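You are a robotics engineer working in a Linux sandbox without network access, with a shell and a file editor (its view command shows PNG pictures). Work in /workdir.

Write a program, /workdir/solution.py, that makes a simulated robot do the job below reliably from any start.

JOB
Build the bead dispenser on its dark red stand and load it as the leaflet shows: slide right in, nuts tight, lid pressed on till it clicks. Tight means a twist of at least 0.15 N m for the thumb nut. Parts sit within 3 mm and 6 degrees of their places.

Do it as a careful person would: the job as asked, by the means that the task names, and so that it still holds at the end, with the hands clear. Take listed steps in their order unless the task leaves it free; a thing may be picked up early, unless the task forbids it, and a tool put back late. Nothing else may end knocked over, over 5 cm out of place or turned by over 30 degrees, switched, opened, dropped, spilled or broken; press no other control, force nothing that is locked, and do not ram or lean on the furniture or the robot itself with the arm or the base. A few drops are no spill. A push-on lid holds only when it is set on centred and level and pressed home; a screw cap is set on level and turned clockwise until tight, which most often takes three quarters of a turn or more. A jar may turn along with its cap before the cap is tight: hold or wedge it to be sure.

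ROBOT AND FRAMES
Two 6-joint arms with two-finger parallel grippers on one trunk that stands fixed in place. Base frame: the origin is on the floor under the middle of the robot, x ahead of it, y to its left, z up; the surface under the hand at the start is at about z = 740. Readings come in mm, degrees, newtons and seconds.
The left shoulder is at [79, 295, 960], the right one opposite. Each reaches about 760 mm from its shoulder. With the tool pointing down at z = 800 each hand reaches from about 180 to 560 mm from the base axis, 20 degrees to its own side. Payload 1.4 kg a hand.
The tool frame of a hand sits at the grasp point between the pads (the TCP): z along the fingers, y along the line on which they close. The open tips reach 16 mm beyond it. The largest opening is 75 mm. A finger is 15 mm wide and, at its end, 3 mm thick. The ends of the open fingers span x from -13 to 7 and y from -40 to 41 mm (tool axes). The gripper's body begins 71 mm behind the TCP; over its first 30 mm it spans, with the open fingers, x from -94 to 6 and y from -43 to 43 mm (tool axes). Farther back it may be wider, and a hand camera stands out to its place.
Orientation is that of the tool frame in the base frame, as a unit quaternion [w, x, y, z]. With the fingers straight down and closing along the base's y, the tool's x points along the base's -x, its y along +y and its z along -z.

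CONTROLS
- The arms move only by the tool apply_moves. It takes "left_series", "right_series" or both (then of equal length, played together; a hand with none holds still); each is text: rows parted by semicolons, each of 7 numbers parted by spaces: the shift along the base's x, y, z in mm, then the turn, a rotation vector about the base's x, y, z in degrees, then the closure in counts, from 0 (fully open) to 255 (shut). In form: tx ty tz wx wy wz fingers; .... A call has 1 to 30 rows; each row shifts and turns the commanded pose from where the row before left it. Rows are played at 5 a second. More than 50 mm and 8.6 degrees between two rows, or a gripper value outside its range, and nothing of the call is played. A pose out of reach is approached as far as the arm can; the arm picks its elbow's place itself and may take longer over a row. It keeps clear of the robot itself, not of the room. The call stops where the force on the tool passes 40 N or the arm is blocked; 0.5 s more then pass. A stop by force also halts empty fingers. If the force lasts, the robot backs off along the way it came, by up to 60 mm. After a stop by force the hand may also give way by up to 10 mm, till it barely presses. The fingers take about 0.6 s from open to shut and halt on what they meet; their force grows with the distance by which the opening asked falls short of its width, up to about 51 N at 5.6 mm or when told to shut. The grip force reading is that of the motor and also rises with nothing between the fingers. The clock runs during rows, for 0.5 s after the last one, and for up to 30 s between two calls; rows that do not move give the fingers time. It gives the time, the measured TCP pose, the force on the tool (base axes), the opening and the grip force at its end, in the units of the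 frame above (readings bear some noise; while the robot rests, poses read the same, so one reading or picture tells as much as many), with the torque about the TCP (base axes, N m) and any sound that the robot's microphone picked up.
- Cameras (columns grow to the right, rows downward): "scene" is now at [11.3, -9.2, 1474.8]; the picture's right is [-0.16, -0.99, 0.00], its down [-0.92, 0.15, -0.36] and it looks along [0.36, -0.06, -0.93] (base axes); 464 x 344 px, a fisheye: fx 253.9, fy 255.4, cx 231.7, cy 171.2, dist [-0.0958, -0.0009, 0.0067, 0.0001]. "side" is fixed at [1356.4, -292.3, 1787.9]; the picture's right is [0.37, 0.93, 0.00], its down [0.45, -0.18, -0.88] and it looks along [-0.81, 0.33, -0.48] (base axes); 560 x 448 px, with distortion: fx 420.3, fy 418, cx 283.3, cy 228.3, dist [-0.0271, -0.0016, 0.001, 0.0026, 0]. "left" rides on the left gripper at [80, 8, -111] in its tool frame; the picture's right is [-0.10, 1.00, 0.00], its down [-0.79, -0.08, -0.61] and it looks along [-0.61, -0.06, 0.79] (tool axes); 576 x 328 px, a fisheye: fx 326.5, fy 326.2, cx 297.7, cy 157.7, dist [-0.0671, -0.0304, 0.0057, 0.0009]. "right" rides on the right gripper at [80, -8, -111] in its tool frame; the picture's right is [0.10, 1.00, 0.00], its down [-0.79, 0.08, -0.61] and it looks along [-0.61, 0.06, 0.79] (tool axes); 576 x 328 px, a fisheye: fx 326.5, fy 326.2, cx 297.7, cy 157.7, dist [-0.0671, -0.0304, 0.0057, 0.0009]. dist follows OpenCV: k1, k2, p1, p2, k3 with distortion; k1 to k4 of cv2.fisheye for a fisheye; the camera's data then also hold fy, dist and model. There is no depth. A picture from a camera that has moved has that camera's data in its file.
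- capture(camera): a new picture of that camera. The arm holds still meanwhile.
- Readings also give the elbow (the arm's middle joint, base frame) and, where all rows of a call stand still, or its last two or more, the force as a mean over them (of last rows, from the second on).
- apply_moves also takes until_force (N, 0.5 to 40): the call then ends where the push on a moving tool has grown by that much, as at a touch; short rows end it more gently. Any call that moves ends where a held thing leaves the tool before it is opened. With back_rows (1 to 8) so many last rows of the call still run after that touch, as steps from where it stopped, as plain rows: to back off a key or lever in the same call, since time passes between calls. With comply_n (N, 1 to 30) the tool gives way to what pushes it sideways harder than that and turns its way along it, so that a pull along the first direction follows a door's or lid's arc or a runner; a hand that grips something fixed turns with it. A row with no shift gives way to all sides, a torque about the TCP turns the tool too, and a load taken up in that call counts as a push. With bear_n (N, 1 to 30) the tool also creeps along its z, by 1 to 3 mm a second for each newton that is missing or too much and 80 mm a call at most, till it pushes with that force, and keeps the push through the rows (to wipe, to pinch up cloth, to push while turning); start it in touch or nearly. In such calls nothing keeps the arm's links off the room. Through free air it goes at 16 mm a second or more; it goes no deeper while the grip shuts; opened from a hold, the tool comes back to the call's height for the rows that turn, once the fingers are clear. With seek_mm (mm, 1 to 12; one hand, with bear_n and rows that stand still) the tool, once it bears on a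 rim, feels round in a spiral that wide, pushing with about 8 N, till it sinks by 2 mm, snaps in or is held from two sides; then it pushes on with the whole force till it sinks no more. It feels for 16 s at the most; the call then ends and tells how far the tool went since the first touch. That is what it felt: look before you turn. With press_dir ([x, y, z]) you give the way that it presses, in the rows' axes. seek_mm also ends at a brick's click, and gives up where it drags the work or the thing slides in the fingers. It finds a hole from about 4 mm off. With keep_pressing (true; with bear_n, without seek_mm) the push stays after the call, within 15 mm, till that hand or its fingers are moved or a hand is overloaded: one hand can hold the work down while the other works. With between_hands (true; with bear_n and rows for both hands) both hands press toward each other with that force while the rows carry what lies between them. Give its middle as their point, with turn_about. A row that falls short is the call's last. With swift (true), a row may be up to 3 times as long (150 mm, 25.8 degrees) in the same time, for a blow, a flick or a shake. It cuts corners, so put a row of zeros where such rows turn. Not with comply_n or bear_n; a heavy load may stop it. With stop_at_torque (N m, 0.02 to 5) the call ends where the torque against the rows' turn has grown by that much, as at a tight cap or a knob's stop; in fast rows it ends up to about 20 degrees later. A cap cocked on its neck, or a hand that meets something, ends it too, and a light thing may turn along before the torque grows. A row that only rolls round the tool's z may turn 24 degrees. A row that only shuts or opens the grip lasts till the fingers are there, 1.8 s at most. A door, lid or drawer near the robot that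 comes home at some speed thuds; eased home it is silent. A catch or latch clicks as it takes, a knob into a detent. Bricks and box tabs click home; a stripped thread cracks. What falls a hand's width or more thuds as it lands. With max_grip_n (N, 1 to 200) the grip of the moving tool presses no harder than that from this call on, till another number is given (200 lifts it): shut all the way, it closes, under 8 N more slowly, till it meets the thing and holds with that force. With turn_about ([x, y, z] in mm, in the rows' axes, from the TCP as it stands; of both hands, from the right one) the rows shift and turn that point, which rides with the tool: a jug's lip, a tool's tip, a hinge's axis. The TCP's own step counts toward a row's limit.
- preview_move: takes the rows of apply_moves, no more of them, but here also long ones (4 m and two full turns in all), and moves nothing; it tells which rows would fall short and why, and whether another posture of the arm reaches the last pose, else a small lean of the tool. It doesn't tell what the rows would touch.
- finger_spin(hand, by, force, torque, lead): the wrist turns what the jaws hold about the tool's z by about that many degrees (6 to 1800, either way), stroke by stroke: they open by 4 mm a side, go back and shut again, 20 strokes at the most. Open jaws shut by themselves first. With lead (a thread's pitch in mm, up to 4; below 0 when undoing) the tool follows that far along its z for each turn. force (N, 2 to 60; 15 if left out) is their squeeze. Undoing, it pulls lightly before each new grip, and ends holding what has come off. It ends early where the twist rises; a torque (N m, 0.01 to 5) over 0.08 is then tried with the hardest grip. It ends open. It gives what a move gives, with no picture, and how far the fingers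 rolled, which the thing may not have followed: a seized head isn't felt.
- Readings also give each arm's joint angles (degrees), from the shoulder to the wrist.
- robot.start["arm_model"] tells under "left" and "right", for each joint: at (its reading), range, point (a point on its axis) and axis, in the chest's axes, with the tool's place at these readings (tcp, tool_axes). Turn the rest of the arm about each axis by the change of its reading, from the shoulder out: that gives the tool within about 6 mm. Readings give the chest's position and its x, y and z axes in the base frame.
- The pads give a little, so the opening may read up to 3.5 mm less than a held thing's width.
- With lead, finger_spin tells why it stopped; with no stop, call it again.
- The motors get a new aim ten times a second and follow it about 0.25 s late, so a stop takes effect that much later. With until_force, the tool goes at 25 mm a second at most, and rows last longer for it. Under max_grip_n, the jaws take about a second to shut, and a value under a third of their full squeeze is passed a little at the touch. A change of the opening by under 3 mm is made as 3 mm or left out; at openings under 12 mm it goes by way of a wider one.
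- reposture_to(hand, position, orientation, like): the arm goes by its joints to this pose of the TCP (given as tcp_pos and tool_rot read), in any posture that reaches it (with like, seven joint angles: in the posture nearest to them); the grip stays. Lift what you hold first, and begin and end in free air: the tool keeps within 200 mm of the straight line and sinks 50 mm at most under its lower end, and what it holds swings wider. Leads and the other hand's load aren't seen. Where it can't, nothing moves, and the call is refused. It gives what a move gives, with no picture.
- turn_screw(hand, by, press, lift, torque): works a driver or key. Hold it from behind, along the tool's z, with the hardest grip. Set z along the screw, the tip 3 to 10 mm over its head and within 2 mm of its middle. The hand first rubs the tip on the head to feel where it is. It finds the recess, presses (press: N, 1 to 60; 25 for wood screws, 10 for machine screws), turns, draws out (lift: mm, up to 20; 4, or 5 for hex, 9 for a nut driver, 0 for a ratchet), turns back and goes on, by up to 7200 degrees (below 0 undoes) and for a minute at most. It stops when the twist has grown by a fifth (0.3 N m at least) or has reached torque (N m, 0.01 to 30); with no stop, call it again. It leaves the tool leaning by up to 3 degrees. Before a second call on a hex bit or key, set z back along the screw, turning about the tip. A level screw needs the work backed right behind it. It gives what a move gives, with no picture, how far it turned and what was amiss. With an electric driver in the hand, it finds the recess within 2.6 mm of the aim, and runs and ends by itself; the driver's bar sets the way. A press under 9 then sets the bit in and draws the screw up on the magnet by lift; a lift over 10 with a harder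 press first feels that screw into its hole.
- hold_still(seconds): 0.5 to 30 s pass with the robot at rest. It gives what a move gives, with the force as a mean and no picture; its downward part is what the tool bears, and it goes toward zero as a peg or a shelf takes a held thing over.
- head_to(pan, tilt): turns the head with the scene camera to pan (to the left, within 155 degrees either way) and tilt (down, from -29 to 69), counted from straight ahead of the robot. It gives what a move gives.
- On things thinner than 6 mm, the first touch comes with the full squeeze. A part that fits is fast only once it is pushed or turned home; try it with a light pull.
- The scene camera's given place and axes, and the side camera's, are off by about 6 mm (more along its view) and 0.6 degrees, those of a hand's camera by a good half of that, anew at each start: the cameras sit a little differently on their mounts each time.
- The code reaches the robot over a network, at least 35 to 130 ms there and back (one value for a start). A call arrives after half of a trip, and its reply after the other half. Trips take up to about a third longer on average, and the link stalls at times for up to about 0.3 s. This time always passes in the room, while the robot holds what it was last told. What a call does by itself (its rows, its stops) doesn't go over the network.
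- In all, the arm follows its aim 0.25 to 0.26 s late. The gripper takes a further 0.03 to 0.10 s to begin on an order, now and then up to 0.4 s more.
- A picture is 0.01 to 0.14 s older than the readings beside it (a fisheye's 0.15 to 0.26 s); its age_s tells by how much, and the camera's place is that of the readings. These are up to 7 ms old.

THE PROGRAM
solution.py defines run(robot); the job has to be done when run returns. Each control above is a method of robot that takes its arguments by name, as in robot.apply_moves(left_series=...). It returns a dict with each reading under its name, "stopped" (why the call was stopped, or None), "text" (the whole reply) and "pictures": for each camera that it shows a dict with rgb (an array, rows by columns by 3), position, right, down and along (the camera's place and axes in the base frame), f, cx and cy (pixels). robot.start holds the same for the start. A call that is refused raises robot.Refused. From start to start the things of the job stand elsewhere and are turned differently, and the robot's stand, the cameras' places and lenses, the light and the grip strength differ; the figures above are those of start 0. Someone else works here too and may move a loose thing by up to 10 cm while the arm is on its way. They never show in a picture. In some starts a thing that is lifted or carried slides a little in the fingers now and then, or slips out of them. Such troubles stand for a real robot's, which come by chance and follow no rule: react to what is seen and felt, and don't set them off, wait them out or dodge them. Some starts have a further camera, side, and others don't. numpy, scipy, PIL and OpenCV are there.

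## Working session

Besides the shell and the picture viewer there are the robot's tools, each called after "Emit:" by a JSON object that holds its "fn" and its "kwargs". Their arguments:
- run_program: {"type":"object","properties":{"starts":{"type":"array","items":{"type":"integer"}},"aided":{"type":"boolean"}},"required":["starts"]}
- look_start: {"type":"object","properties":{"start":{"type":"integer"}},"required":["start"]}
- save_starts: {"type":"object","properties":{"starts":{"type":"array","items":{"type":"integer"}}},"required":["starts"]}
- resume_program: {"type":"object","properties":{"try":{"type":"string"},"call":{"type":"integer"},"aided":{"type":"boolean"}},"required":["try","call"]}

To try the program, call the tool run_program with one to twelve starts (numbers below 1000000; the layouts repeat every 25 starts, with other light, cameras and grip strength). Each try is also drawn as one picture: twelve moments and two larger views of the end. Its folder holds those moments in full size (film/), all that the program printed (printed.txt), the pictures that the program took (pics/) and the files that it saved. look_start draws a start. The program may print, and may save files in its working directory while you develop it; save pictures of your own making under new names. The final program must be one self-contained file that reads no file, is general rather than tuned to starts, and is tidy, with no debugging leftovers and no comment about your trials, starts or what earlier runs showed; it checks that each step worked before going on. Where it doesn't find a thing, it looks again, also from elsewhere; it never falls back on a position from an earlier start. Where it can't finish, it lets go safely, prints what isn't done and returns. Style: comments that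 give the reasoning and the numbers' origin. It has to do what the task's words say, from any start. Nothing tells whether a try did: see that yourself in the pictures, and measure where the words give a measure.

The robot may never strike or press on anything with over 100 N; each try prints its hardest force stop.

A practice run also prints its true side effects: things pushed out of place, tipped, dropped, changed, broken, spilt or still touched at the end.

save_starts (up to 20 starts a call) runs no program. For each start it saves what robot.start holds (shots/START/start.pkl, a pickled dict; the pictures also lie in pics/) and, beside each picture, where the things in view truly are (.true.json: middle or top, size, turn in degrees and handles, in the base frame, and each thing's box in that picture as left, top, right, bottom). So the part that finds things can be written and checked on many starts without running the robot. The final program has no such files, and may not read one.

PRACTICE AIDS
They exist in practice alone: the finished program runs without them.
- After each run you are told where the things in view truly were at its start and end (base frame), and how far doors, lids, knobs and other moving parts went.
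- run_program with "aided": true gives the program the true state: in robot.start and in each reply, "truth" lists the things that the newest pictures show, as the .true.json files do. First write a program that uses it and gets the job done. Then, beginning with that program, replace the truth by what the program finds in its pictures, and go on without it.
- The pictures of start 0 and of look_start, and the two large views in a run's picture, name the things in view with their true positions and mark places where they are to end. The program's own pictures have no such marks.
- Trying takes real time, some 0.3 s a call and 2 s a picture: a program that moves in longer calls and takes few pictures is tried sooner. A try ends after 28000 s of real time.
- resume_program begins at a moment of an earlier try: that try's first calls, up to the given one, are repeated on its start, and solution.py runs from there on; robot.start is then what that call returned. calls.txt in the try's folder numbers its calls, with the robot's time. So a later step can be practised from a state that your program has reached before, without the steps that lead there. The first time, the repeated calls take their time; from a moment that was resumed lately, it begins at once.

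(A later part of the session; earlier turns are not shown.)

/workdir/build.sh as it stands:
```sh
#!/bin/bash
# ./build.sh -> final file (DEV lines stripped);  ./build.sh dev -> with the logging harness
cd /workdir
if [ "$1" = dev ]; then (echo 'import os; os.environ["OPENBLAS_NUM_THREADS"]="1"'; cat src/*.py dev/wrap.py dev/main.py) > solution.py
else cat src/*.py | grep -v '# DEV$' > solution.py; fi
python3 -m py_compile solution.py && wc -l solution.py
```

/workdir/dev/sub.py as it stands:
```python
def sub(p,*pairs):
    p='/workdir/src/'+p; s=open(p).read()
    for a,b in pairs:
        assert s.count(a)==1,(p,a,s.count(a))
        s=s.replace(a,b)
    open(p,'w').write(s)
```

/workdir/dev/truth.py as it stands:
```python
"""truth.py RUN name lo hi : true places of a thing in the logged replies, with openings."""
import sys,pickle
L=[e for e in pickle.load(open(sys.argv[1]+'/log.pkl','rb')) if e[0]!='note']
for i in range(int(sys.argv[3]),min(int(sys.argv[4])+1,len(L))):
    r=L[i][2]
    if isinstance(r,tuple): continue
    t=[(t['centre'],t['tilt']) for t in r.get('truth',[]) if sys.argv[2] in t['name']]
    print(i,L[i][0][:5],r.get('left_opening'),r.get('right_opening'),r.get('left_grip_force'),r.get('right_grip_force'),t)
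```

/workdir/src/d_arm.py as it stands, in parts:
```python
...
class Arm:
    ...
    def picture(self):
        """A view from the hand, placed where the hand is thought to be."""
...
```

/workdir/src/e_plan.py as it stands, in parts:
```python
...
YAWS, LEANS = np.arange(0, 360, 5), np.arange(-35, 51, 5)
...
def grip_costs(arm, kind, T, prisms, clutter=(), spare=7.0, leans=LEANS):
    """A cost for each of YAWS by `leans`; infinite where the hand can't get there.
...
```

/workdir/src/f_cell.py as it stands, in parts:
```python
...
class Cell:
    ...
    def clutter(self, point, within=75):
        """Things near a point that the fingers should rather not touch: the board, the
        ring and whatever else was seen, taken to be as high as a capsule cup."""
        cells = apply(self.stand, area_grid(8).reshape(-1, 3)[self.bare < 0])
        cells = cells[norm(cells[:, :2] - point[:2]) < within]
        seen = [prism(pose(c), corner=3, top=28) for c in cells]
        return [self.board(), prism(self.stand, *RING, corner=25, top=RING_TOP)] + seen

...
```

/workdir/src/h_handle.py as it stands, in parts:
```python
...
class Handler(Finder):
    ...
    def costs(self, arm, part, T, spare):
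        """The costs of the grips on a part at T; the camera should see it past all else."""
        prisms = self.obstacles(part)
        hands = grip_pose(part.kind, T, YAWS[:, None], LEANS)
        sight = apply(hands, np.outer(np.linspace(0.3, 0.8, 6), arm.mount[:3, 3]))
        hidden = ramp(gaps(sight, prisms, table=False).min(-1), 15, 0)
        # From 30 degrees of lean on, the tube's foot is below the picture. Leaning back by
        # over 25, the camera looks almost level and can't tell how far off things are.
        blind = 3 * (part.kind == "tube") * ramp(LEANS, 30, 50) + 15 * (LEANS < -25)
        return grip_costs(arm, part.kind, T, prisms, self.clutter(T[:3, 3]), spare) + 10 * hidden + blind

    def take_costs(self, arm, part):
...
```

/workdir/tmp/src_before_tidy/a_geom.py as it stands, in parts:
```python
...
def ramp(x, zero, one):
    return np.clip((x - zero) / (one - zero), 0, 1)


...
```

```bash
cd /workdir; cat > /tmp/e.py <<'EOF'
from sub import sub
sub('h_handle.py',
('''        # From 30 degrees of lean on, the tube's foot is below the picture. Leaning back by
        # over 25, the camera looks almost level and can't tell how far off things are.
        blind = 3 * (part.kind == "tube") * ramp(LEANS, 30, 50) + 15 * (LEANS < -25)
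        return grip_costs(arm, part.kind, T, prisms, self.clutter(T[:3, 3]), spare) + 10 * hidden + blind
''','''        # From 30 degrees of lean on, the tube's foot is below the picture. Leaning back by
        # over 25, the gripper's body all but scrapes the ground, so that is a last resort.
        awkward = 10 * hidden + 3 * (part.kind == "tube") * ramp(LEANS, 30, 50) + 15 * (LEANS < -25)
        return grip_costs(arm, part.kind, T, prisms, self.clutter(T[:3, 3]), spare) + awkward
'''))
EOF
cd dev; PYTHONPATH=. python3 /tmp/e.py; cd ..; ./build.sh dev
awk '/STEP catch cup/,/STEP tube/' runs/032_start111/out.txt | grep -v "low\|cand" | cut -c1-170 | head -24; echo; awk '/STEP lid/,0' runs/032_start112/out.txt | grep  "TAKE\|PECK\|mouth\|held\|left\|sight" | cut -c1-170; cat dev/stops.py
```

```text
2310 solution.py
STEP catch cup 788.8 #445
TAKE cup left 10.9 25 50 [623.91 213.65 739.91] #445
  refit 0.9 0.9 84 [ 1.   -2.66  0.59 -0.13 -0.04  0.  ] #447
  refit 0.87 0.85 83 [-0.23 -0.8   0.14 -0.07 -0.01  0.  ] #449
Looking again for the cup: the hand can't get down to it #455
TAKE cup left 12.2 30 10 [623.28 213.57 740.24] #459
  refit 0.67 0.49 84 [ 1.9  -2.26  1.64 -0.05  0.03  0.  ] #461
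  refit 0.82 0.61 84 [-0.58  0.47 -0.81 -0.1   0.02  0.  ] #463
Looking again for the cup: the hand can't get down to it #469
TAKE cup left 12.9 -15 185 [623.35 213.71 740.31] #473
  refit 0.86 0.86 86 [ 1.31 -0.9   0.86  0.05 -0.04 -0.  ] #475
  refit 0.76 0.67 84 [-0.37  0.76 -0.48 -0.   -0.07 -0.  ] #477
  refit 0.75 0.63 84 [-1.74 -0.27 -0.24  0.01 -0.02 -0.  ] #482
  closed 42.6 [-3.71 -0.58  0.75] #485
   held 0.74 67 [ 0.56  0.48  0.24 -0.14  0.26  0.  ] anchor 0.75 213 #487
  sight 116 [-38.28  46.2   40.     0.     0.     0.  ] #487
   held 0.73 66 [-0.13 -0.01  0.02 -0.15  0.25 -0.  ] anchor 0.68 144 #490
   held 0.76 67 [-0.01 -0.01 -0.01 -0.04  0.14  0.  ] anchor 0.8 80 #492
   held 0.8 66 [-0.01  0.13  0.01  0.37  0.04 -0.  ] anchor 0.82 88 #495
  line [-0.43 -0.69 -1.37  0.35  0.47 -0.19]  #495
   held 0.82 64 [ 0.04  0.09  0.02  0.16 -0.13 -0.  ] anchor 0.84 81 #499
  line [-0.58 -1.18 -1.15  0.25 -0.09  0.06]  #499
   held 0.81 64 [ 0.04 -0.01  0.04 -0.08 -0.18 -0.  ] anchor 0.84 81 #501
  line [-0.69 -1.08 -1.13  0.19 -0.25  0.07]  #501

TAKE lid left 9.4 -20 300 [531.85   2.39 738.74] #603
   held 0.55 71 [ 0.52  0.64 -0.21  0.43  0.14 -0.  ] anchor 0.63 264 #619
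  sight 122 [ 0.  0. 40.  0.  0.  0.] #619
   held 0.62 53 [-0.14  0.09  0.02 -0.25  0.02  0.  ] anchor 0.82 257 #622
   held 0.62 51 [-0.   -0.37 -0.02 -1.24 -0.1   0.  ] anchor 0.79 239 #624
  mouth 0.85 21 [0.86 0.01 0.03] #624
   held 0.65 55 [ 0.02 -0.06  0.01 -0.35 -0.29  0.  ] anchor 0.78 238 #630
   held 0.58 53 [ 0.07  0.    0.02 -0.12 -0.14  0.  ] anchor 0.81 230 #636
  PECK [-0.01  0.58] at [ 0.68 -3.26  5.06] TRUE [-3.8 -1.5  7.6] tilt 1 #644
   held 0.56 58 [-0.01  0.06  0.02  0.14  0.05 -0.  ] anchor 0.79 230 #647
   held 0.53 58 [-0.05  0.   -0.    0.13 -0.03 -0.  ] anchor 0.79 228 #649
   held 0.65 58 [ 0.01  0.12  0.02  0.37  0.11 -0.  ] anchor 0.79 229 #651
  PECK [-0.06  0.55] at [ 0.62 -2.97  4.92] TRUE [-4.3 -1.2  6. ] tilt 1 #658
   held 0.7 58 [ 0.05  0.02  0.    0.04 -0.05 -0.  ] anchor 0.79 228 #663
   held 0.55 59 [-0.03 -0.01 -0.01  0.12 -0.19 -0.  ] anchor 0.79 226 #667
   held 0.66 55 [ 0.05 -0.16 -0.01 -0.56 -0.17  0.  ] anchor 0.78 237 #670
  PECK [0.01 0.59] at [ 1.02 -2.22  5.11] TRUE [-2.5 -1.   5.1] tilt 1 #677
   held 0.63 59 [ 0.02  0.07  0.02  0.09 -0.08 -0.  ] anchor 0.79 225 #682
   held 0.65 58 [ 0.03  0.01  0.01 -0.01 -0.03  0.  ] anchor 0.76 227 #684
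   held 0.65 59 [-0.03  0.05  0.    0.25 -0.03  0.  ] anchor 0.79 228 #688
  PECK [-0.13  0.98] at [ 0.8  -1.27  5.  ] TRUE [-3.7 -1.2  6.3] tilt 2 #695
   held 0.58 59 [-0.04 -0.2  -0.01 -0.7   0.17  0.  ] anchor 0.78 222 #701
   held 0.63 59 [ 0.04  0.11  0.02  0.21 -0.02 -0.  ] anchor 0.77 224 #707
   held 0.59 57 [-0.   -0.02 -0.    0.    0.05  0.  ] anchor 0.78 227 #712
  PECK [-0.01  1.37] at [ 0.41 -0.08  5.49] TRUE [-1.1 -1.3  3.9] tilt 1 #718
   held 0.63 56 [ 0.11  0.08  0.01  0.17 -0.21 -0.  ] anchor 0.77 233 #724
   held 0.63 52 [-0.12 -0.23 -0.02 -0.64  0.13 -0.  ] anchor 0.77 233 #726
   held 0.52 57 [ 0.04 -0.06  0.01 -0.25 -0.02  0.  ] anchor 0.76 234 #732
  PECK [-1.01 -0.13] at [-0.55 -0.96  1.7 ] TRUE [-1.6 -2.   8.7] tilt 2 #739
  left lid 0.58 39 [-0.8  -0.75  0.22  1.09 -0.1   0.  ] TRUE [ 0.4 -0.9  0.7] tilt 0 #750
import sys,pickle,re
L=[e for e in pickle.load(open(sys.argv[1]+'/log.pkl','rb')) if e[0]!='note']
lo,hi=(int(sys.argv[2]),int(sys.argv[3])) if len(sys.argv)>2 else (0,len(L))
for i,e in enumerate(L):
    if not lo<=i<=hi or i==0: continue
    if isinstance(e[2],tuple): print(i,e[2]); continue
    r=e[2]; x=[l for l in r['text'].split('\n') if not l.startswith(('left','right','chest','head','clock','stops so far','picture'))]
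    if e[0]=='apply_moves' and (x or len(sys.argv)>4):
        s='left' if 'left_series' in e[1] else 'right'
        print(i,s[0],e[1][s+'_series'].count(';')+1,r[s+'_tcp_pos'],r[s+'_joint angles'],r[s+'_force'],' | '.join(x)[:260])
```

```bash
cd /workdir; awk '/STEP lid/,0' runs/032_start112/out.txt | grep  "low\|line\|PECK" | cut -c1-150 | head -24; python3 dev/stops.py runs/032_start111 447 455 all | cut -c1-200;  head -3 runs/032_start111/out.txt; cat dev/replay.py | head -40
```

```text
  line [-0.08  0.47 -2.51 -0.21  0.2   0.19] TRUE [ 0.4 -0.2  0.9] tilt 2 #630
  line [-0.38  0.65  1.21 -0.09  0.17 -0.1 ] TRUE [ 0.2 -0.5  0.6] tilt 2 #636
     low 12.4 [-0.14 -0.16  1.69  0.01 -0.05 -0.02] [-4.3, 0.4, -0.8] #637
     low 10.7 [-0.62 -0.22  2.86 -0.07  0.03 -0.05] [-0.3, -0.4, 1.1] #638
     low 8.9 [-1.01  0.3   2.52  0.26  0.18 -0.11] [1.4, 0.6, 1.8] #639
     low 7.1 [-0.45  0.3   2.89  0.25  0.19 -0.04] [0.6, -0.5, 1.2] #640
     low 5.3 [ 0.59 -0.1   3.48  0.17  0.11 -0.02] [0.1, 0.1, 1.5] #641
     low 3.6 [ 1.61 -3.3   4.49 -1.05 -0.16 -0.19] [4.5, -0.2, 2.8] #642
     low 1.8 [ 1.23 -3.31  5.58 -1.31 -0.37  0.03] [0.7, -0.9, 3.1] #643
     low 0.0 [ 0.68 -3.84  7.06 -1.46 -0.39 -0.11] [-2.8, 0.5, 1.9] #644
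  PECK [-0.01  0.58] at [ 0.68 -3.26  5.06] TRUE [-3.8 -1.5  7.6] tilt 1 #644
  line [ 0.21  1.11 -0.61  0.1   0.22 -0.08] TRUE [0.8 0.  0.8] tilt 2 #647
  line [ 0.12  1.11 -0.59  0.23  0.2  -0.09] TRUE [ 0.8 -0.1  0.8] tilt 2 #649
  line [ 0.02  1.29 -0.42  0.58  0.32 -0.07] TRUE [ 0.7 -0.2  1. ] tilt 2 #651
     low 10.8 [-1.47  0.37 -0.82  0.43  0.49 -0.02] [-3.4, -0.1, -2.2] #652
     low 9.0 [-0.37 -0.55  0.81 -0.07  0.01  0.01] [4.6, -1.3, 2.0] #653
     low 7.2 [-0.14 -0.67  2.21 -0.07  0.01  0.02] [0.7, 0.0, 1.2] #654
     low 5.4 [ 0.42 -0.34  3.21 -0.06  0.03  0.05] [1.4, -0.8, 2.3] #655
     low 3.6 [ 0.37 -2.51  4.51 -0.81  0.08 -0.13] [4.2, -1.2, 2.8] #656
     low 1.8 [ 0.89 -2.56  5.81 -0.73 -0.   -0.08] [4.9, -0.5, 5.1] #657
     low 0.0 [ 0.68 -3.52  6.92 -1.39  0.02  0.04] [4.8, -1.0, 4.6] #658
  PECK [-0.06  0.55] at [ 0.62 -2.97  4.92] TRUE [-4.3 -1.2  6. ] tilt 1 #658
  line [0.85 1.97 0.37 0.21 0.   0.09] TRUE [-0.1 -0.3  0.8] tilt 1 #663
  line [ 0.3   1.3  -0.41  0.31 -0.13  0.01] TRUE [ 0.6 -0.9  1. ] tilt 2 #667
448 l 3 [601.0, 203.2, 786.4] [8.4, 58.0, 0.0, 64.0, 33.2, 77.2, -27.9] [-5.2, 1.5, 2.0] 
450 l 2 [604.5, 202.2, 774.1] [8.4, 59.4, 0.0, 64.4, 30.6, 77.1, -27.7] [4.0, -1.2, 2.2] 
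451 l 1 [604.6, 201.7, 771.4] [8.4, 59.7, 0.0, 64.4, 30.3, 77.1, -27.5] [-6.2, 1.4, 1.5] 
452 l 1 [605.0, 201.3, 770.7] [8.6, 59.7, 0.0, 64.7, 29.9, 77.4, -27.6] [8.7, 0.0, 0.1] 
453 l 1 [604.1, 201.9, 769.8] [8.5, 60.4, 0.0, 63.2, 31.5, 77.5, -27.7] [-5.5, 1.4, -0.8] 
454 l 2 [604.2, 201.9, 770.0] [8.5, 60.4, 0.0, 63.2, 31.5, 77.5, -27.7] [-3.3, 0.8, -0.4] 
455 l 5 [598.8, 202.1, 814.6] [8.6, 57.6, 0.0, 57.6, 42.1, 77.4, -27.7] [-1.7, -0.2, -1.4] 
stand 0.7481735194009144 (array([527.25, 188.32, 745.09]), np.float64(-90.27009292235434)) #4
left mount [-3.49  2.34 -0.88 -0.14 -0.01  0.1 ] off [-0.39  0.36  0.08  1.89  0.36 -1.55 28.67  5.08  0.53] #10
right mount [-0.98  0.9  -5.2  -0.05  0.01  0.04] off [-1.29  0.58  0.15  1.43 -0.54 -0.24 20.76 11.86 -0.49] #17
import os; os.environ["OPENBLAS_NUM_THREADS"]="1"
"""replay.py RUN [--src FILE] : re-runs a logged try offline; collects views with their fits in VIEWS."""
import sys,pickle,types,io,contextlib,os,numpy as np,cv2
np.set_printoptions(precision=2,suppress=True,linewidth=170)
def unpack(r):
    r=dict(r)
    if 'pictures' in r: r['pictures']={k:dict(p,rgb=cv2.imdecode(np.frombuffer(p['rgb'],np.uint8),1)) for k,p in r['pictures'].items()}
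    return r
class End(BaseException): pass
class Fake:
    class Refused(Exception): pass
    def __init__(s,log): s.L=[e for e in log if e[0]!='note']; s.start=unpack(s.L[0][2]); s.i=0
    def __getattr__(s,name):
        def call(**kw):
            s.i+=1
            if s.i>=len(s.L): raise End('log ends')
            n,k,r=s.L[s.i]
            if n!=name: raise End(f'diverged at call {s.i}: {name} vs {n}')
            if isinstance(r,tuple): raise s.Refused(r[1])
            return unpack(r)
        return call
def replay(run,src=None,quiet=True,upto=None):
    m=types.ModuleType('sol'); exec(compile(open(src or run+'/solution.py').read(),'sol','exec'),m.__dict__)
    fake=Fake(pickle.load(open(run+'/log.pkl','rb')))
    if upto: fake.L=fake.L[:upto+1]
    m.time=types.SimpleNamespace(sleep=lambda t:0,time=__import__('time').time,process_time=__import__('time').process_time)
    rec={}; init=m.View.__init__; fit=m.View.fit; cur=[None]
    def init2(s,picture,*a,**k): init(s,picture,*a,**k); s.call=fake.i; rec[fake.i]=dict(picture=picture,fits=[],T=s.T,hand=s.hand,opening=s.opening)
    def fit2(s,shape,T0,doubt,others=(),*a,**k):
        f=fit(s,shape,T0,doubt,others,*a,**k); rec[s.call]['fits'].append((shape,T0,f,list(others),s.T,s.hand)); return f
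    m.View.__init__=init2; m.View.fit=fit2; cwd=os.getcwd(); os.chdir('/tmp')
    try:
        with contextlib.redirect_stdout(io.StringIO() if quiet else sys.stdout): m.run(fake)
    except End as e: print(e)
    os.chdir(cwd); m.View.__init__=init; m.View.fit=fit
    return m,rec,fake
def overlay(m,r,call,s=1.5,minscore=0.0):
    v=m.View(r['picture'],r['T'],r['hand'],r['opening']); im=cv2.resize(r['picture']['rgb'][...,::-1],None,fx=s,fy=s,interpolation=cv2.INTER_CUBIC).copy()
    last={}
    for e in r['fits']:
```

```bash
cd /workdir; python3 dev/replay.py runs/032_start111 1.0 2 c447,c449,c463,c482 2>&1 | tail -3; python3 dev/stops.py runs/032_start111 459 484 all | cut -c1-130; python3 dev/truth.py runs/032_start111 "catch cup" 447 486 | cut -c1-120 | tail -8
```

```text
log ends
460 l 14 [597.1, 208.6, 807.2] [5.2, 66.3, 0.0, 42.0, 61.2, 61.5, -71.5] [10.7, 0.1, -1.3] 
462 l 2 [603.0, 203.8, 789.8] [5.5, 68.0, 0.0, 42.9, 57.4, 61.3, -71.4] [7.7, -0.9, -0.2] 
464 l 2 [606.1, 205.0, 775.5] [5.4, 69.0, 0.0, 44.3, 54.4, 61.3, -71.4] [-7.9, 1.0, 2.8] 
465 l 1 [605.8, 204.3, 775.5] [5.3, 68.9, 0.0, 44.5, 54.3, 60.6, -71.6] [0.2, 0.8, 4.3] 
466 l 1 [605.1, 204.4, 774.9] [5.2, 68.6, 0.0, 45.4, 53.7, 60.5, -71.5] [-5.4, -1.2, 7.5] 
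467 l 1 [604.9, 203.8, 774.2] [5.3, 69.4, 0.0, 43.8, 55.0, 60.5, -71.5] [-4.8, 0.0, 6.5] 
468 l 2 [605.0, 203.8, 774.2] [5.3, 69.4, 0.0, 43.8, 55.0, 60.5, -71.5] [-4.5, 0.6, 6.8] 
469 l 4 [600.4, 205.0, 807.5] [5.3, 69.1, 0.0, 36.6, 64.3, 60.7, -71.8] [8.3, -0.3, -0.6] 
470 l 11 [496.3, 288.5, 901.7] [6.5, 41.6, 0.0, 65.5, 71.0, 89.7, -62.3] [7.0, -0.7, -0.2] 
472 l 17 [497.0, 290.4, 901.0] [-2.0, 46.3, 0.0, 57.3, 74.0, 89.8, 34.2] [-2.7, -0.1, -0.8] 
474 l 15 [599.3, 208.6, 810.6] [0.7, 70.7, 0.0, 36.3, 69.4, 75.1, 96.8] [6.2, 0.9, -0.2] 
476 l 3 [602.0, 206.4, 787.5] [0.9, 72.6, 0.0, 37.8, 65.7, 75.1, 97.0] [-8.7, -0.7, 0.8] 
478 l 2 [605.0, 207.0, 772.9] [0.8, 73.6, 0.0, 39.3, 62.4, 74.9, 97.1] [-9.2, -0.9, 1.6] 
479 l 1 [605.0, 206.0, 769.9] [0.9, 73.0, 0.0, 41.1, 60.7, 74.9, 97.3] [9.6, 0.5, -1.1] 
480 l 1 [604.1, 206.3, 771.8] [0.8, 73.8, 0.0, 39.0, 62.7, 74.8, 97.1] [-7.7, -0.1, 0.2] 
481 l 1 [603.7, 205.7, 770.0] [1.0, 73.6, 0.0, 39.8, 62.1, 75.3, 97.2] [-7.4, 1.0, 0.5] 
483 l 1 [603.7, 205.5, 769.6] [1.0, 73.7, 0.0, 39.8, 61.9, 75.0, 97.2] [10.4, 0.2, 0.1] 
484 l 1 [603.8, 205.2, 769.7] [1.0, 73.6, 0.0, 40.0, 61.8, 75.0, 97.2] [10.4, 0.5, -0.5] 
479 apply 58.0 0.0 0.2 43.6 [([601.0, 206.0, 749.0], 0)]
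480 apply 58.1 0.0 0.2 43.6 [([601.0, 206.0, 749.0], 0)]
481 apply 58.1 0.0 0.1 43.9 [([601.0, 206.0, 749.0], 0)]
482 captu None None None None [([601.0, 206.0, 749.0], 0)]
483 apply 58.0 0.0 0.0 43.9 [([601.0, 206.0, 749.0], 0)]
484 apply 58.0 0.0 0.0 43.7 [([601.0, 206.0, 749.0], 0)]
485 apply 42.6 0.0 22.4 43.6 [([595.0, 205.0, 750.0], 0)]
486 apply 42.6 0.0 22.0 43.7 [([589.0, 205.0, 788.0], 2)]
```

View /workdir/tmp/m.png

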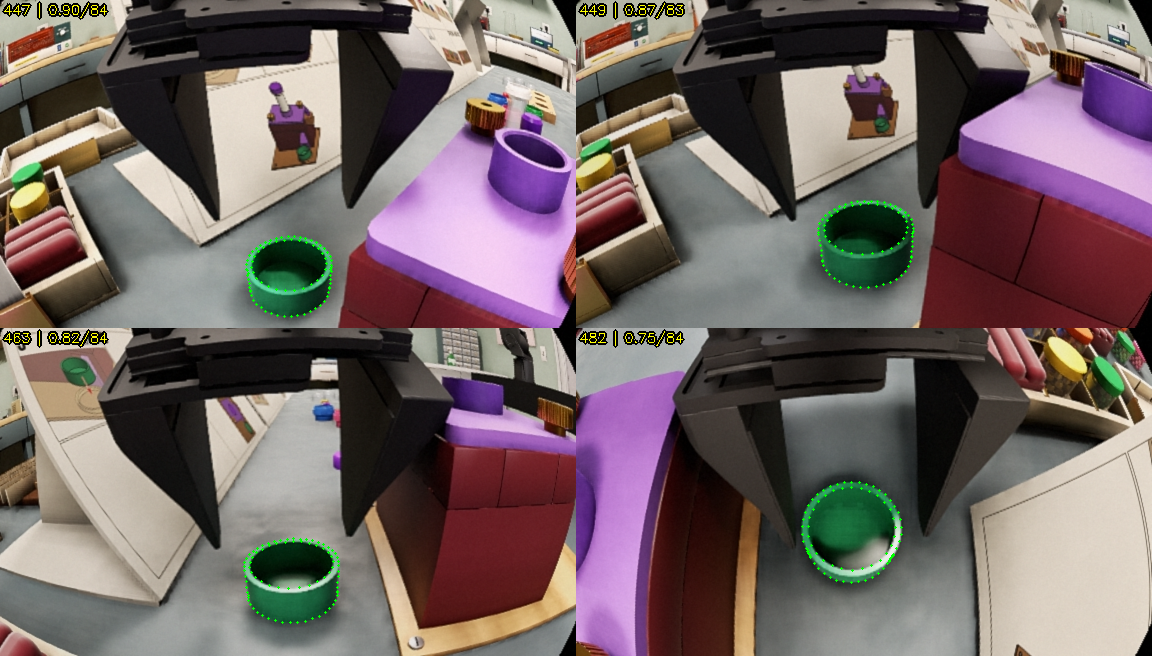

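Emit:
{"fn": "run_program", "kwargs": {"starts": [108,133,113,114,115,116], "aided": true}}

```text
start 108: the program ran to its end; ended at 1002 s after 614 calls; force stops 0; side effects: none; picture: runs/033_start108/film.png
truly, at the start (base frame, mm): dispenser slide middle [129.0, 524.0, 759.0], turned 173.0 degrees; dispenser cover middle [177.0, 650.0, 750.0], turned 146.0 degrees; dispenser tube middle [573.0, 166.0, 781.0], turned 178.0 degrees; catch cup middle [689.0, 303.0, 749.0], turned -8.0 degrees; gumball bead middle [333.0, 437.0, 754.0], turned -18.0 degrees; gumball bead middle [410.0, 225.0, 750.0], turned 8.0 degrees; gumball bead middle [524.0, 242.0, 764.0], turned -45.0 degrees; thumb nut middle [210.0, 339.0, 747.0], turned 149.0 degrees; thumb nut middle [295.0, 528.0, 747.0], turned -50.0 degrees; dispenser lid middle [596.0, 316.0, 746.0], turned 99.0 degrees; bead rest middle [489.0, 277.0, 747.0], turned -45.0 degrees; dispenser leaflet middle [697.0, 504.0, 873.0], turned -44.0 degrees
truly, at the end (base frame, mm): dispenser slide middle [419.0, 437.0, 819.0], turned -45.0 degrees; dispenser cover middle [407.0, 449.0, 832.0], turned 135.0 degrees; dispenser tube middle [407.0, 449.0, 868.0], turned 179.0 degrees; catch cup middle [378.0, 371.0, 753.0], turned 20.0 degrees; gumball bead middle [406.0, 450.0, 849.0], turned 50.0 degrees; gumball bead middle [408.0, 448.0, 830.0], turned 57.0 degrees; thumb nut middle [355.0, 461.0, 834.0], turned -62.0 degrees; thumb nut middle [458.0, 437.0, 834.0], turned -77.0 degrees; dispenser lid middle [407.0, 449.0, 910.0], turned 109.0 degrees; finished sample tray middle [434.0, 774.0, 782.0], turned 135.0 degrees

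start 133: the program ran to its end; ended at 982 s after 650 calls; force stops 0; side effects: none; picture: runs/033_start133/film.png
truly, at the start (base frame, mm): dispenser slide middle [129.0, 524.0, 759.0], turned 173.0 degrees; dispenser cover middle [177.0, 650.0, 750.0], turned 146.0 degrees; dispenser tube middle [573.0, 166.0, 781.0], turned 178.0 degrees; catch cup middle [689.0, 303.0, 749.0], turned -8.0 degrees; gumball bead middle [333.0, 437.0, 754.0], turned -18.0 degrees; gumball bead middle [410.0, 225.0, 750.0], turned 8.0 degrees; thumb nut middle [210.0, 339.0, 747.0], turned 149.0 degrees; thumb nut middle [295.0, 528.0, 747.0], turned -50.0 degrees; dispenser lid middle [596.0, 316.0, 746.0], turned 99.0 degrees; bead rest middle [489.0, 277.0, 747.0], turned -45.0 degrees
truly, at the end (base frame, mm): dispenser slide middle [419.0, 437.0, 819.0], turned -45.0 degrees; dispenser cover middle [406.0, 448.0, 832.0], turned 135.0 degrees; dispenser tube middle [406.0, 448.0, 868.0], turned 178.0 degrees; catch cup middle [376.0, 372.0, 753.0], turned 16.0 degrees; gumball bead middle [406.0, 449.0, 849.0], turned -121.0 degrees; gumball bead middle [406.0, 447.0, 829.0], turned -51.0 degrees; thumb nut middle [355.0, 461.0, 834.0], turned -65.0 degrees; thumb nut middle [458.0, 437.0, 834.0], turned -112.0 degrees; dispenser lid middle [406.0, 448.0, 910.0], turned 79.0 degrees; finished sample tray middle [434.0, 774.0, 782.0], turned 135.0 degrees

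start 113: the program ran to its end; ended at 1430 s after 1042 calls; force stops 4, the hardest at 54 N; side effects: none; picture: runs/033_start113/film.png
truly, at the start (base frame, mm): dispenser slide middle [402.0, 358.0, 759.0], turned -77.0 degrees; dispenser cover middle [569.0, 504.0, 750.0], turned 29.0 degrees; dispenser tube middle [383.0, 159.0, 781.0], turned -72.0 degrees; catch cup middle [503.0, -97.0, 749.0], turned -84.0 degrees; gumball bead middle [447.0, 97.0, 750.0], turned 162.0 degrees; gumball bead middle [368.0, -18.0, 750.0], turned 58.0 degrees; gumball bead middle [425.0, -55.0, 764.0], turned -90.0 degrees; thumb nut middle [482.0, 371.0, 747.0], turned -51.0 degrees; thumb nut middle [611.0, 292.0, 747.0], turned -74.0 degrees; dispenser lid middle [608.0, 71.0, 746.0], turned -100.0 degrees; bead rest middle [425.0, -5.0, 747.0], turned -90.0 degrees; capsule cup middle [530.0, -225.0, 754.0], turned -90.0 degrees; capsule cup middle [485.0, -298.0, 754.0], turned -90.0 degrees
truly, at the end (base frame, mm): dispenser slide middle [505.0, 163.0, 819.0], turned -90.0 degrees; dispenser cover middle [506.0, 180.0, 832.0], turned -90.0 degrees; dispenser tube middle [506.0, 180.0, 868.0], turned -67.0 degrees; catch cup middle [430.0, 146.0, 753.0], turned -64.0 degrees; gumball bead middle [505.0, 180.0, 849.0], turned -57.0 degrees; gumball bead middle [504.0, 180.0, 810.0], turned 103.0 degrees; gumball bead middle [507.0, 180.0, 830.0], turned -7.0 degrees; thumb nut middle [533.0, 135.0, 834.0], turned 77.0 degrees; thumb nut middle [477.0, 225.0, 834.0], turned 30.0 degrees; dispenser lid middle [506.0, 180.0, 910.0], turned -60.0 degrees

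start 114: the program ran to its end; ended at 1051 s after 602 calls; force stops 0; side effects: none; picture: runs/033_start114/film.png
truly, at the start (base frame, mm): dispenser slide middle [291.0, 345.0, 759.0], turned 80.0 degrees; dispenser cover middle [556.0, 239.0, 750.0], turned -178.0 degrees; dispenser tube middle [327.0, -252.0, 781.0], turned -106.0 degrees; catch cup middle [606.0, 29.0, 749.0], turned -134.0 degrees; gumball bead middle [517.0, -105.0, 764.0], turned -85.0 degrees; gumball bead middle [522.0, -155.0, 764.0], turned -85.0 degrees; gumball bead middle [547.0, -298.0, 750.0], turned 108.0 degrees; thumb nut middle [332.0, 221.0, 747.0], turned -155.0 degrees; thumb nut middle [329.0, 133.0, 747.0], turned -176.0 degrees; dispenser lid middle [602.0, -109.0, 746.0], turned 93.0 degrees; capsule cup middle [485.0, -398.0, 754.0], turned -90.0 degrees; puffy flower charm middle [544.0, -485.0, 746.0], turned -60.0 degrees; capsule cup middle [530.0, -326.0, 754.0], turned -90.0 degrees; puffy heart charm middle [555.0, -550.0, 746.0], turned -85.0 degrees; capsule cup middle [565.0, -400.0, 754.0], turned -90.0 degrees; puffy butterfly charm middle [551.0, -610.0, 746.0], turned -78.0 degrees
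truly, at the end (base frame, mm): dispenser slide middle [505.0, 62.0, 819.0], turned -90.0 degrees; dispenser cover middle [505.0, 79.0, 832.0], turned 91.0 degrees; dispenser tube middle [506.0, 79.0, 868.0], turned 35.0 degrees; catch cup middle [430.0, 45.0, 753.0], turned -82.0 degrees; gumball bead middle [507.0, 80.0, 849.0], turned 26.0 degrees; gumball bead middle [506.0, 78.0, 830.0], turned 152.0 degrees; gumball bead middle [505.0, 82.0, 810.0], turned -27.0 degrees; thumb nut middle [477.0, 125.0, 834.0], turned 172.0 degrees; thumb nut middle [533.0, 35.0, 834.0], turned -155.0 degrees; dispenser lid middle [506.0, 79.0, 910.0], turned 73.0 degrees; capsule cup middle [485.0, -398.0, 754.0], turned -90.0 degrees

start 115: the program ran to its end; ended at 1053 s after 706 calls; force stops 0; side effects: none; picture: runs/033_start115/film.png
truly, at the start (base frame, mm): dispenser slide middle [345.0, 214.0, 759.0], turned -2.0 degrees; dispenser cover middle [595.0, 341.0, 750.0], turned -142.0 degrees; dispenser tube middle [437.0, -216.0, 781.0], turned 3.0 degrees; catch cup middle [505.0, -201.0, 749.0], turned -149.0 degrees; gumball bead middle [416.0, 22.0, 750.0], turned -14.0 degrees; gumball bead middle [423.0, -46.0, 750.0], turned 114.0 degrees; gumball bead middle [384.0, -143.0, 750.0], turned -7.0 degrees; thumb nut middle [506.0, 245.0, 747.0], turned -6.0 degrees; thumb nut middle [658.0, 213.0, 747.0], turned -45.0 degrees; dispenser lid middle [625.0, 22.0, 746.0], turned -75.0 degrees; capsule cup middle [535.0, -348.0, 754.0], turned -90.0 degrees; bead rest middle [475.0, -55.0, 747.0], turned -90.0 degrees; puffy flower charm middle [594.0, -435.0, 746.0], turned -60.0 degrees; puffy heart charm middle [605.0, -500.0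, 746.0], turned -85.0 degrees; capsule cup middle [580.0, -275.0, 754.0], turned -90.0 degrees; capsule cup middle [615.0, -350.0, 754.0], turned -90.0 degrees
truly, at the end (base frame, mm): dispenser slide middle [555.0, 112.0, 819.0], turned -90.0 degrees; dispenser cover middle [555.0, 129.0, 832.0], turned -89.0 degrees; dispenser tube middle [556.0, 129.0, 868.0], turned 148.0 degrees; catch cup middle [480.0, 96.0, 753.0], turned -72.0 degrees; gumball bead middle [557.0, 130.0, 849.0], turned -2.0 degrees; thumb nut middle [583.0, 85.0, 834.0], turned 0.0 degrees; thumb nut middle [527.0, 175.0, 834.0], turned -19.0 degrees; dispenser lid middle [556.0, 129.0, 910.0], turned -95.0 degrees

start 116: the program ran to its end; ended at 1170 s after 723 calls; force stops 0; side effects: none; picture: runs/033_start116/film.png
truly, at the start (base frame, mm): dispenser slide middle [376.0, 199.0, 759.0], turned 119.0 degrees; dispenser cover middle [552.0, 350.0, 750.0], turned 15.0 degrees; dispenser tube middle [551.0, -265.0, 781.0], turned -62.0 degrees; catch cup middle [314.0, -45.0, 749.0], turned -28.0 degrees; gumball bead middle [428.0, -82.0, 750.0], turned -164.0 degrees; gumball bead middle [486.0, -151.0, 750.0], turned 61.0 degrees; gumball bead middle [430.0, -227.0, 750.0], turned -135.0 degrees; thumb nut middle [331.0, 57.0, 747.0], turned -148.0 degrees; thumb nut middle [492.0, 167.0, 747.0], turned 170.0 degrees; dispenser lid middle [545.0, -119.0, 746.0], turned 156.0 degrees; bead rest middle [401.0, -166.0, 747.0], turned -102.0 degrees; capsule cup middle [530.0, -375.0, 754.0], turned -90.0 degrees; capsule cup middle [485.0, -448.0, 754.0], turned -90.0 degrees
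truly, at the end (base frame, mm): dispenser slide middle [505.0, 12.0, 819.0], turned -90.0 degrees; dispenser cover middle [504.0, 30.0, 832.0], turned -90.0 degrees; dispenser tube middle [505.0, 30.0, 868.0], turned -62.0 degrees; catch cup middle [430.0, -5.0, 753.0], turned 57.0 degrees; gumball bead middle [504.0, 32.0, 850.0], turned -50.0 degrees; thumb nut middle [533.0, -15.0, 834.0], turned 74.0 degrees; thumb nut middle [477.0, 75.0, 834.0], turned -93.0 degrees; dispenser lid middle [505.0, 30.0, 910.0], turned 79.0 degrees; capsule cup middle [485.0, -448.0, 754.0], turned -90.0 degrees; puffy flower charm middle [544.0, -535.0, 746.0], turned -60.0 degrees
```

```bash
cd /workdir; python3 dev/brief.py runs/033_*
```

```text
== runs/033_start108
slide: l2.2/0 peck1 c0.95 | cover: l0.2/0 peck1 c0.81 | nut 1: l2.8/0 peck1 c0.8 T(l0) 6.1t,3h | nut 2: l13.5/-25 peck2 c0.89 T(l0) 6.1t,3h | catch cup: l8.4/40 peck1 c0.75 | tube: l2.4/0 peck1 c0.7 | bead 1: l1.0/0 c0.8 | bead 2: l2.8/0 c0.8 | bead 3: l5.5/40 c0.82 | count of the beads: pile0.3 | lid: l3.5/0 F6.7 peck1 F11.1 c0.7 <Done: the dispenser is built and loaded.>
== runs/033_start113
slide: l0.4/0 peck1 c0.97 | cover: l5.1/25 peck1 c0.78 | nut 1: l3.8/0 <nut: it isn't where it was> l3.8/0 peck20 <nut: it didn't go in, and needs a new grip> l3.9/0 peck3 c0.84 T(l20) 6.1t,3h | nut 2: l8.4/-10 peck3 c0.78 T(l0) 6.2t,3h | catch cup: ASIDE l5.6/0 l7.0/35 peck1 c0.74 | tube: l2.1/0 peck1 c0.7 | bead 1: l3.0/0 c0.67 | bead 2: l5.5/0 c0.71 | bead 3: l6.1/-15 c0.67 | count of the beads: pile0.79 | lid: l9.1/35 F5.2 peck1 F13.0 c0.82 <Done: the dispenser is built and loaded.>
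== runs/033_start114
slide: l5.3/25 peck1 c0.97 | cover: l3.8/15 peck1 c0.71 | nut 1: l8.2/25 peck1 c0.74 T(l40) 6.1t,3h | nut 2: l2.8/0 peck1 c0.87 T(l5) 6.1t,3h | catch cup: l14.6/45 peck2 c0.79 | tube: ASIDE r4.9/0 l4.9/20 peck1 c0.72 | bead 1: r7.8/0 c0.47 | bead 2: r7.9/0 c0.54 | bead 3: r8.9/0 c0.48 | count of the beads: pile0.76 | lid: r11.1/45 F2.1 peck1 F6.9 c0.81 <Done: the dispenser is built and loaded.>
== runs/033_start115
slide: l7.0/30 peck2 c0.99 | cover: l5.9/25 peck1 c0.79 | nut 1: l9.6/35 peck1 c0.76 T(l50) 6.3t,3h | nut 2: l10.5/40 peck1 c0.79 T(l15) 6.1t,3h | catch cup: r9.3/-20 peck1 c0.88 | tube: ASIDE r6.0/0 l6.0/30 peck1 c0.6 | bead 1: l4.3/0 c0.68 | bead 2: l4.6/0 c0.66 | bead 3: l6.9/25 c0.68 | count of the beads: pile0.6 | lid: r16.6/50 F1.7 peck1 F10.0 c0.8 <Done: the dispenser is built and loaded.>
== runs/033_start116
slide: ASIDE l3.7/0 r2.4/0 peck2 c0.98 | cover: l5.1/25 peck1 c0.79 | nut 1: r8.7/30 peck1 c0.77 T(r50) 6.2t,3h | nut 2: l3.1/0 peck4 c0.81 T(l15) 6.1t,3h | catch cup: l6.0/30 peck1 c0.69 | tube: r8.2/30 peck1 c0.67 | bead 1: r4.8/0 c0.7 | bead 2: r4.8/0 c0.67 | bead 3: r6.3/0 c0.69 | count of the beads: pile0.7 | lid: r9.4/35 <lid: it isn't where it was> r9.3/35 F5.9 peck1 F9.6 c0.75 <Done: the dispenser is built and loaded.>
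== runs/033_start133
slide: l2.2/0 peck1 c0.94 | cover: l0.2/0 peck1 c0.77 | nut 1: l2.8/0 peck1 c0.78 T(l0) 6.3t,3h | nut 2: l14.0/-25 peck3 c0.9 T(l0) 6.2t,3h | catch cup: l8.2/40 peck1 c0.71 | tube: l2.5/0 peck1 c0.72 | bead 1: l1.0/0 c0.7 | bead 2: l2.9/0 c0.72 | bead 3: l5.5/40 c0.71 | count of the beads: pile0.82 | lid: l3.5/0 F0.0 peck1 F9.3 c0.73 <Done: the dispenser is built and loaded.>
```

```bash
cd /workdir; awk '/STEP nut 1/,/STEP nut 2/' runs/033_start113/out.txt | grep "TAKE\|PECK\|closed\|refit\|sight\|LAG\|Look" | cut -c1-150 | head -40; python3 dev/stops.py runs/033_start113 | cut -c1-260 | grep -v "fingers\|sound" | head
```

```text
TAKE nut left 3.8 0 205 [502.24 379.56 739.44] #105
  refit 0.02 0.0 73 [-12.95   5.43   5.82  -0.    -0.     0.  ] #108
Looking again for the nut: it isn't where it was #110
TAKE nut left 3.8 0 285 [433.02 445.89 740.36] #120
  refit 0.73 0.73 94 [-0.58  1.2  -0.04 -0.   -0.02  0.  ] #122
  refit 0.69 0.69 94 [-0.04  0.48 -0.38  0.05  0.01  0.  ] #124
  refit 0.64 0.56 94 [-0.14  0.26 -0.14  0.06  0.02 -0.  ] #127
  closed 20.0 [ 0.27 -0.32  0.19] #128
  sight 122 [ 0.  0. 40.  0.  0.  0.] #130
  PECK [0. 0.] False at [ 0.13  0.53 -2.45] [5.3, -2.1, 6.6] TRUE [-1.4  0.   2.5] tilt 0 #151
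  PECK [0. 0.] True at [ 0.05  0.64 -2.48] [-7.6, 0.2, 4.1] TRUE [-1.5 -0.1  2.5] tilt 0 #156
  PECK [-1.12 -1.04] False at [ 0.3   0.55 -2.47] [7.1, -3.5, 5.7] TRUE [-1.4  0.1  2.5] tilt 0 #180
  PECK [-1.12 -1.04] True at [ 0.3   0.61 -2.5 ] [2.3, -0.5, 5.3] TRUE [-1.5  0.2  2.5] tilt 0 #185
  PECK [-1.12 -1.04] False at [ 0.31  0.58 -2.5 ] [-7.2, 1.9, 1.5] TRUE [-1.5  0.2  2.5] tilt 0 #209
  PECK [-1.12 -1.04] True at [ 0.34  0.64 -2.56] [8.8, -3.1, 5.9] TRUE [-1.5  0.2  2.4] tilt 0 #214
  PECK [-0.   -1.21] False at [ 0.41  0.66 -2.62] [8.0, -3.0, 5.1] TRUE [-1.6  0.3  2.4] tilt 0 #237
  PECK [-0.   -1.21] True at [ 0.52  0.97 -2.39] [-13.2, 5.1, 0.4] TRUE [-1.8  0.4  2.6] tilt 0 #242
  PECK [-2.22 -0.04] False at [ 0.5   1.12 -2.54] [6.7, -2.0, 9.7] TRUE [-2.   0.3  2.5] tilt 0 #269
  PECK [-2.22 -0.04] True at [ 0.47  1.03 -2.4 ] [6.4, -1.9, 10.2] TRUE [-2.   0.3  1.6] tilt 1 #274
  PECK [-1.96 -1.56] False at [-7.36 -1.52  2.25] [-3.9, 2.5, 12.0] TRUE [-2.6  0.6  1.2] tilt 4 #299
  PECK [-1.96 -1.56] True at [-7.67 -1.24  2.3 ] [-2.8, 1.7, 15.3] TRUE [-1.8  0.3  1.3] tilt 3 #305
  PECK [ 0.35 -2.58] False at [-13.09  -1.3   -0.07] [1.5, -0.3, 1.6] TRUE [-1.7  0.9  1.9] tilt 3 #329
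  PECK [ 0.35 -2.58] True at [-11.53  -2.68  -2.65] [4.8, -0.9, 5.4] TRUE [-2.3  0.4  1.4] tilt 3 #335
  PECK [ 1.93 -1.11] False at [-10.9    2.45  -1.48] [-7.5, 2.5, -0.5] TRUE [-2.4  0.   1.5] tilt 2 #360
  PECK [ 1.93 -1.11] True at [-11.26   2.57  -2.13] [7.9, -1.0, 5.8] TRUE [-1.5  0.7  1.9] tilt 2 #365
  PECK [-2.58 -1.41] False at [-12.76  -1.52  -1.96] [2.1, -0.8, 1.1] TRUE [-2.5  0.2  1. ] tilt 3 #390
  PECK [-2.58 -1.41] True at [-12.03  -2.81  -3.06] [-4.6, 0.5, 0.1] TRUE [-2.3  0.9  0.9] tilt 4 #395
  PECK [-1.18  2.58] False at [-13.81   6.77  -1.79] [-0.6, 0.1, 0.5] TRUE [-1.7  0.1  1.2] tilt 2 #419
  PECK [-1.18  2.58] True at [-12.76   6.42  -2.18] [-7.1, 3.0, 0.0] TRUE [-1.4  0.1  1.8] tilt 2 #424
Looking again for the nut: it didn't go in, and needs a new grip #432
TAKE nut left 3.9 0 45 [ 331.39 -109.99  738.05] #446
  refit 0.68 0.68 95 [-0.25 -2.77  4.49 -0.01  0.04 -0.  ] #450
  refit 0.65 0.27 94 [-0.35 -0.1  -0.12 -0.03  0.07  0.  ] #452
  refit 0.57 0.15 93 [-0.16  0.09  0.11 -0.06  0.05  0.  ] #454
  closed 19.7 [ 0.61 -0.28  1.03] #455
  sight 117 [-35.42 -35.29  40.     0.     0.     0.  ] #457
  PECK [0. 0.] False at [ 1.45  0.56 -0.46] [4.2, -2.4, 9.9] TRUE [-0.5 -1.6 -0.5] tilt 1 #475
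  PECK [0. 0.] True at [ 1.77  1.29 -0.44] [1.0, -1.5, 9.8] TRUE [-0.3 -1.3 -0.4] tilt 1 #481
  PECK [-0.41 -0.19] False at [-1.36 -0.88 -5.21] [2.5, -2.6, 3.7] TRUE [-0.1 -1.4 -0.2] tilt 0 #503
  sight 118 [25.51 54.31  0.    0.    0.    0.  ] #508
238 l 15 [533.1, 138.3, 855.2] [19.0, 64.4, 0.0, 33.3, 87.5, 76.3, -107.8] [-33.3, 9.6, -0.2] stopped in row 7 (left hand): the force on the tool passed its limit at 45 N (the readings are from after the stop); the commanded pose is now the measured one
239 l 5 [533.4, 139.4, 855.1] [18.8, 64.2, 0.0, 33.7, 87.5, 76.0, -109.2] [-25.9, 7.3, -1.5] stopped in row 5 (left hand): the force on the tool passed its limit at 40 N (the readings are from after the stop); the commanded pose is now the measured one
240 l 5 [533.6, 138.9, 855.1] [18.9, 64.5, 0.0, 33.0, 87.5, 76.0, -106.8] [-14.6, 4.5, 5.1] stopped in row 5 (left hand): the force on the tool passed its limit at 54 N (the readings are from after the stop); the commanded pose is now the measured one
241 l 9 [532.6, 137.0, 855.3] [19.2, 64.0, 0.0, 34.1, 87.5, 76.7, -110.7] [-13.2, 5.1, 0.4] stopped in row 9 (left hand): the force on the tool passed its limit at 40 N (the readings are from after the stop); the commanded pose is now the measured one
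730 l 21 [474.9, 224.7, 848.8] [15.0, 43.2, 0.0, 75.0, 61.7, 89.6, -55.5] [-5.9, 2.0, 0.3] stopped in row 20 (left hand): the torque grew by the amount asked; the commanded pose is now the measured one
777 l 21 [476.1, 223.9, 848.2] [12.8, 47.3, 0.0, 67.9, 64.5, 89.7, -25.3] [-6.6, 1.7, -1.2] stopped in row 15 (left hand): the torque grew by the amount asked; the commanded pose is now the measured one
956 l 2 [502.5, 181.0, 933.5] [13.7, 33.0, 0.0, 72.5, 55.3, 79.6, -27.1] [3.9, 0.1, 0.5] heard: thud
981 l 2 [504.2, 181.9, 934.4] [13.5, 33.7, 0.0, 71.1, 56.3, 79.3, -27.2] [-3.5, 1.0, -1.1] heard: thud
1037 l 1 [504.1, 174.8, 919.7] [22.8, 32.1, 0.0, 79.2, 52.8, 123.2, 66.4] [0.1, -1.8, 13.0] heard: snap
```

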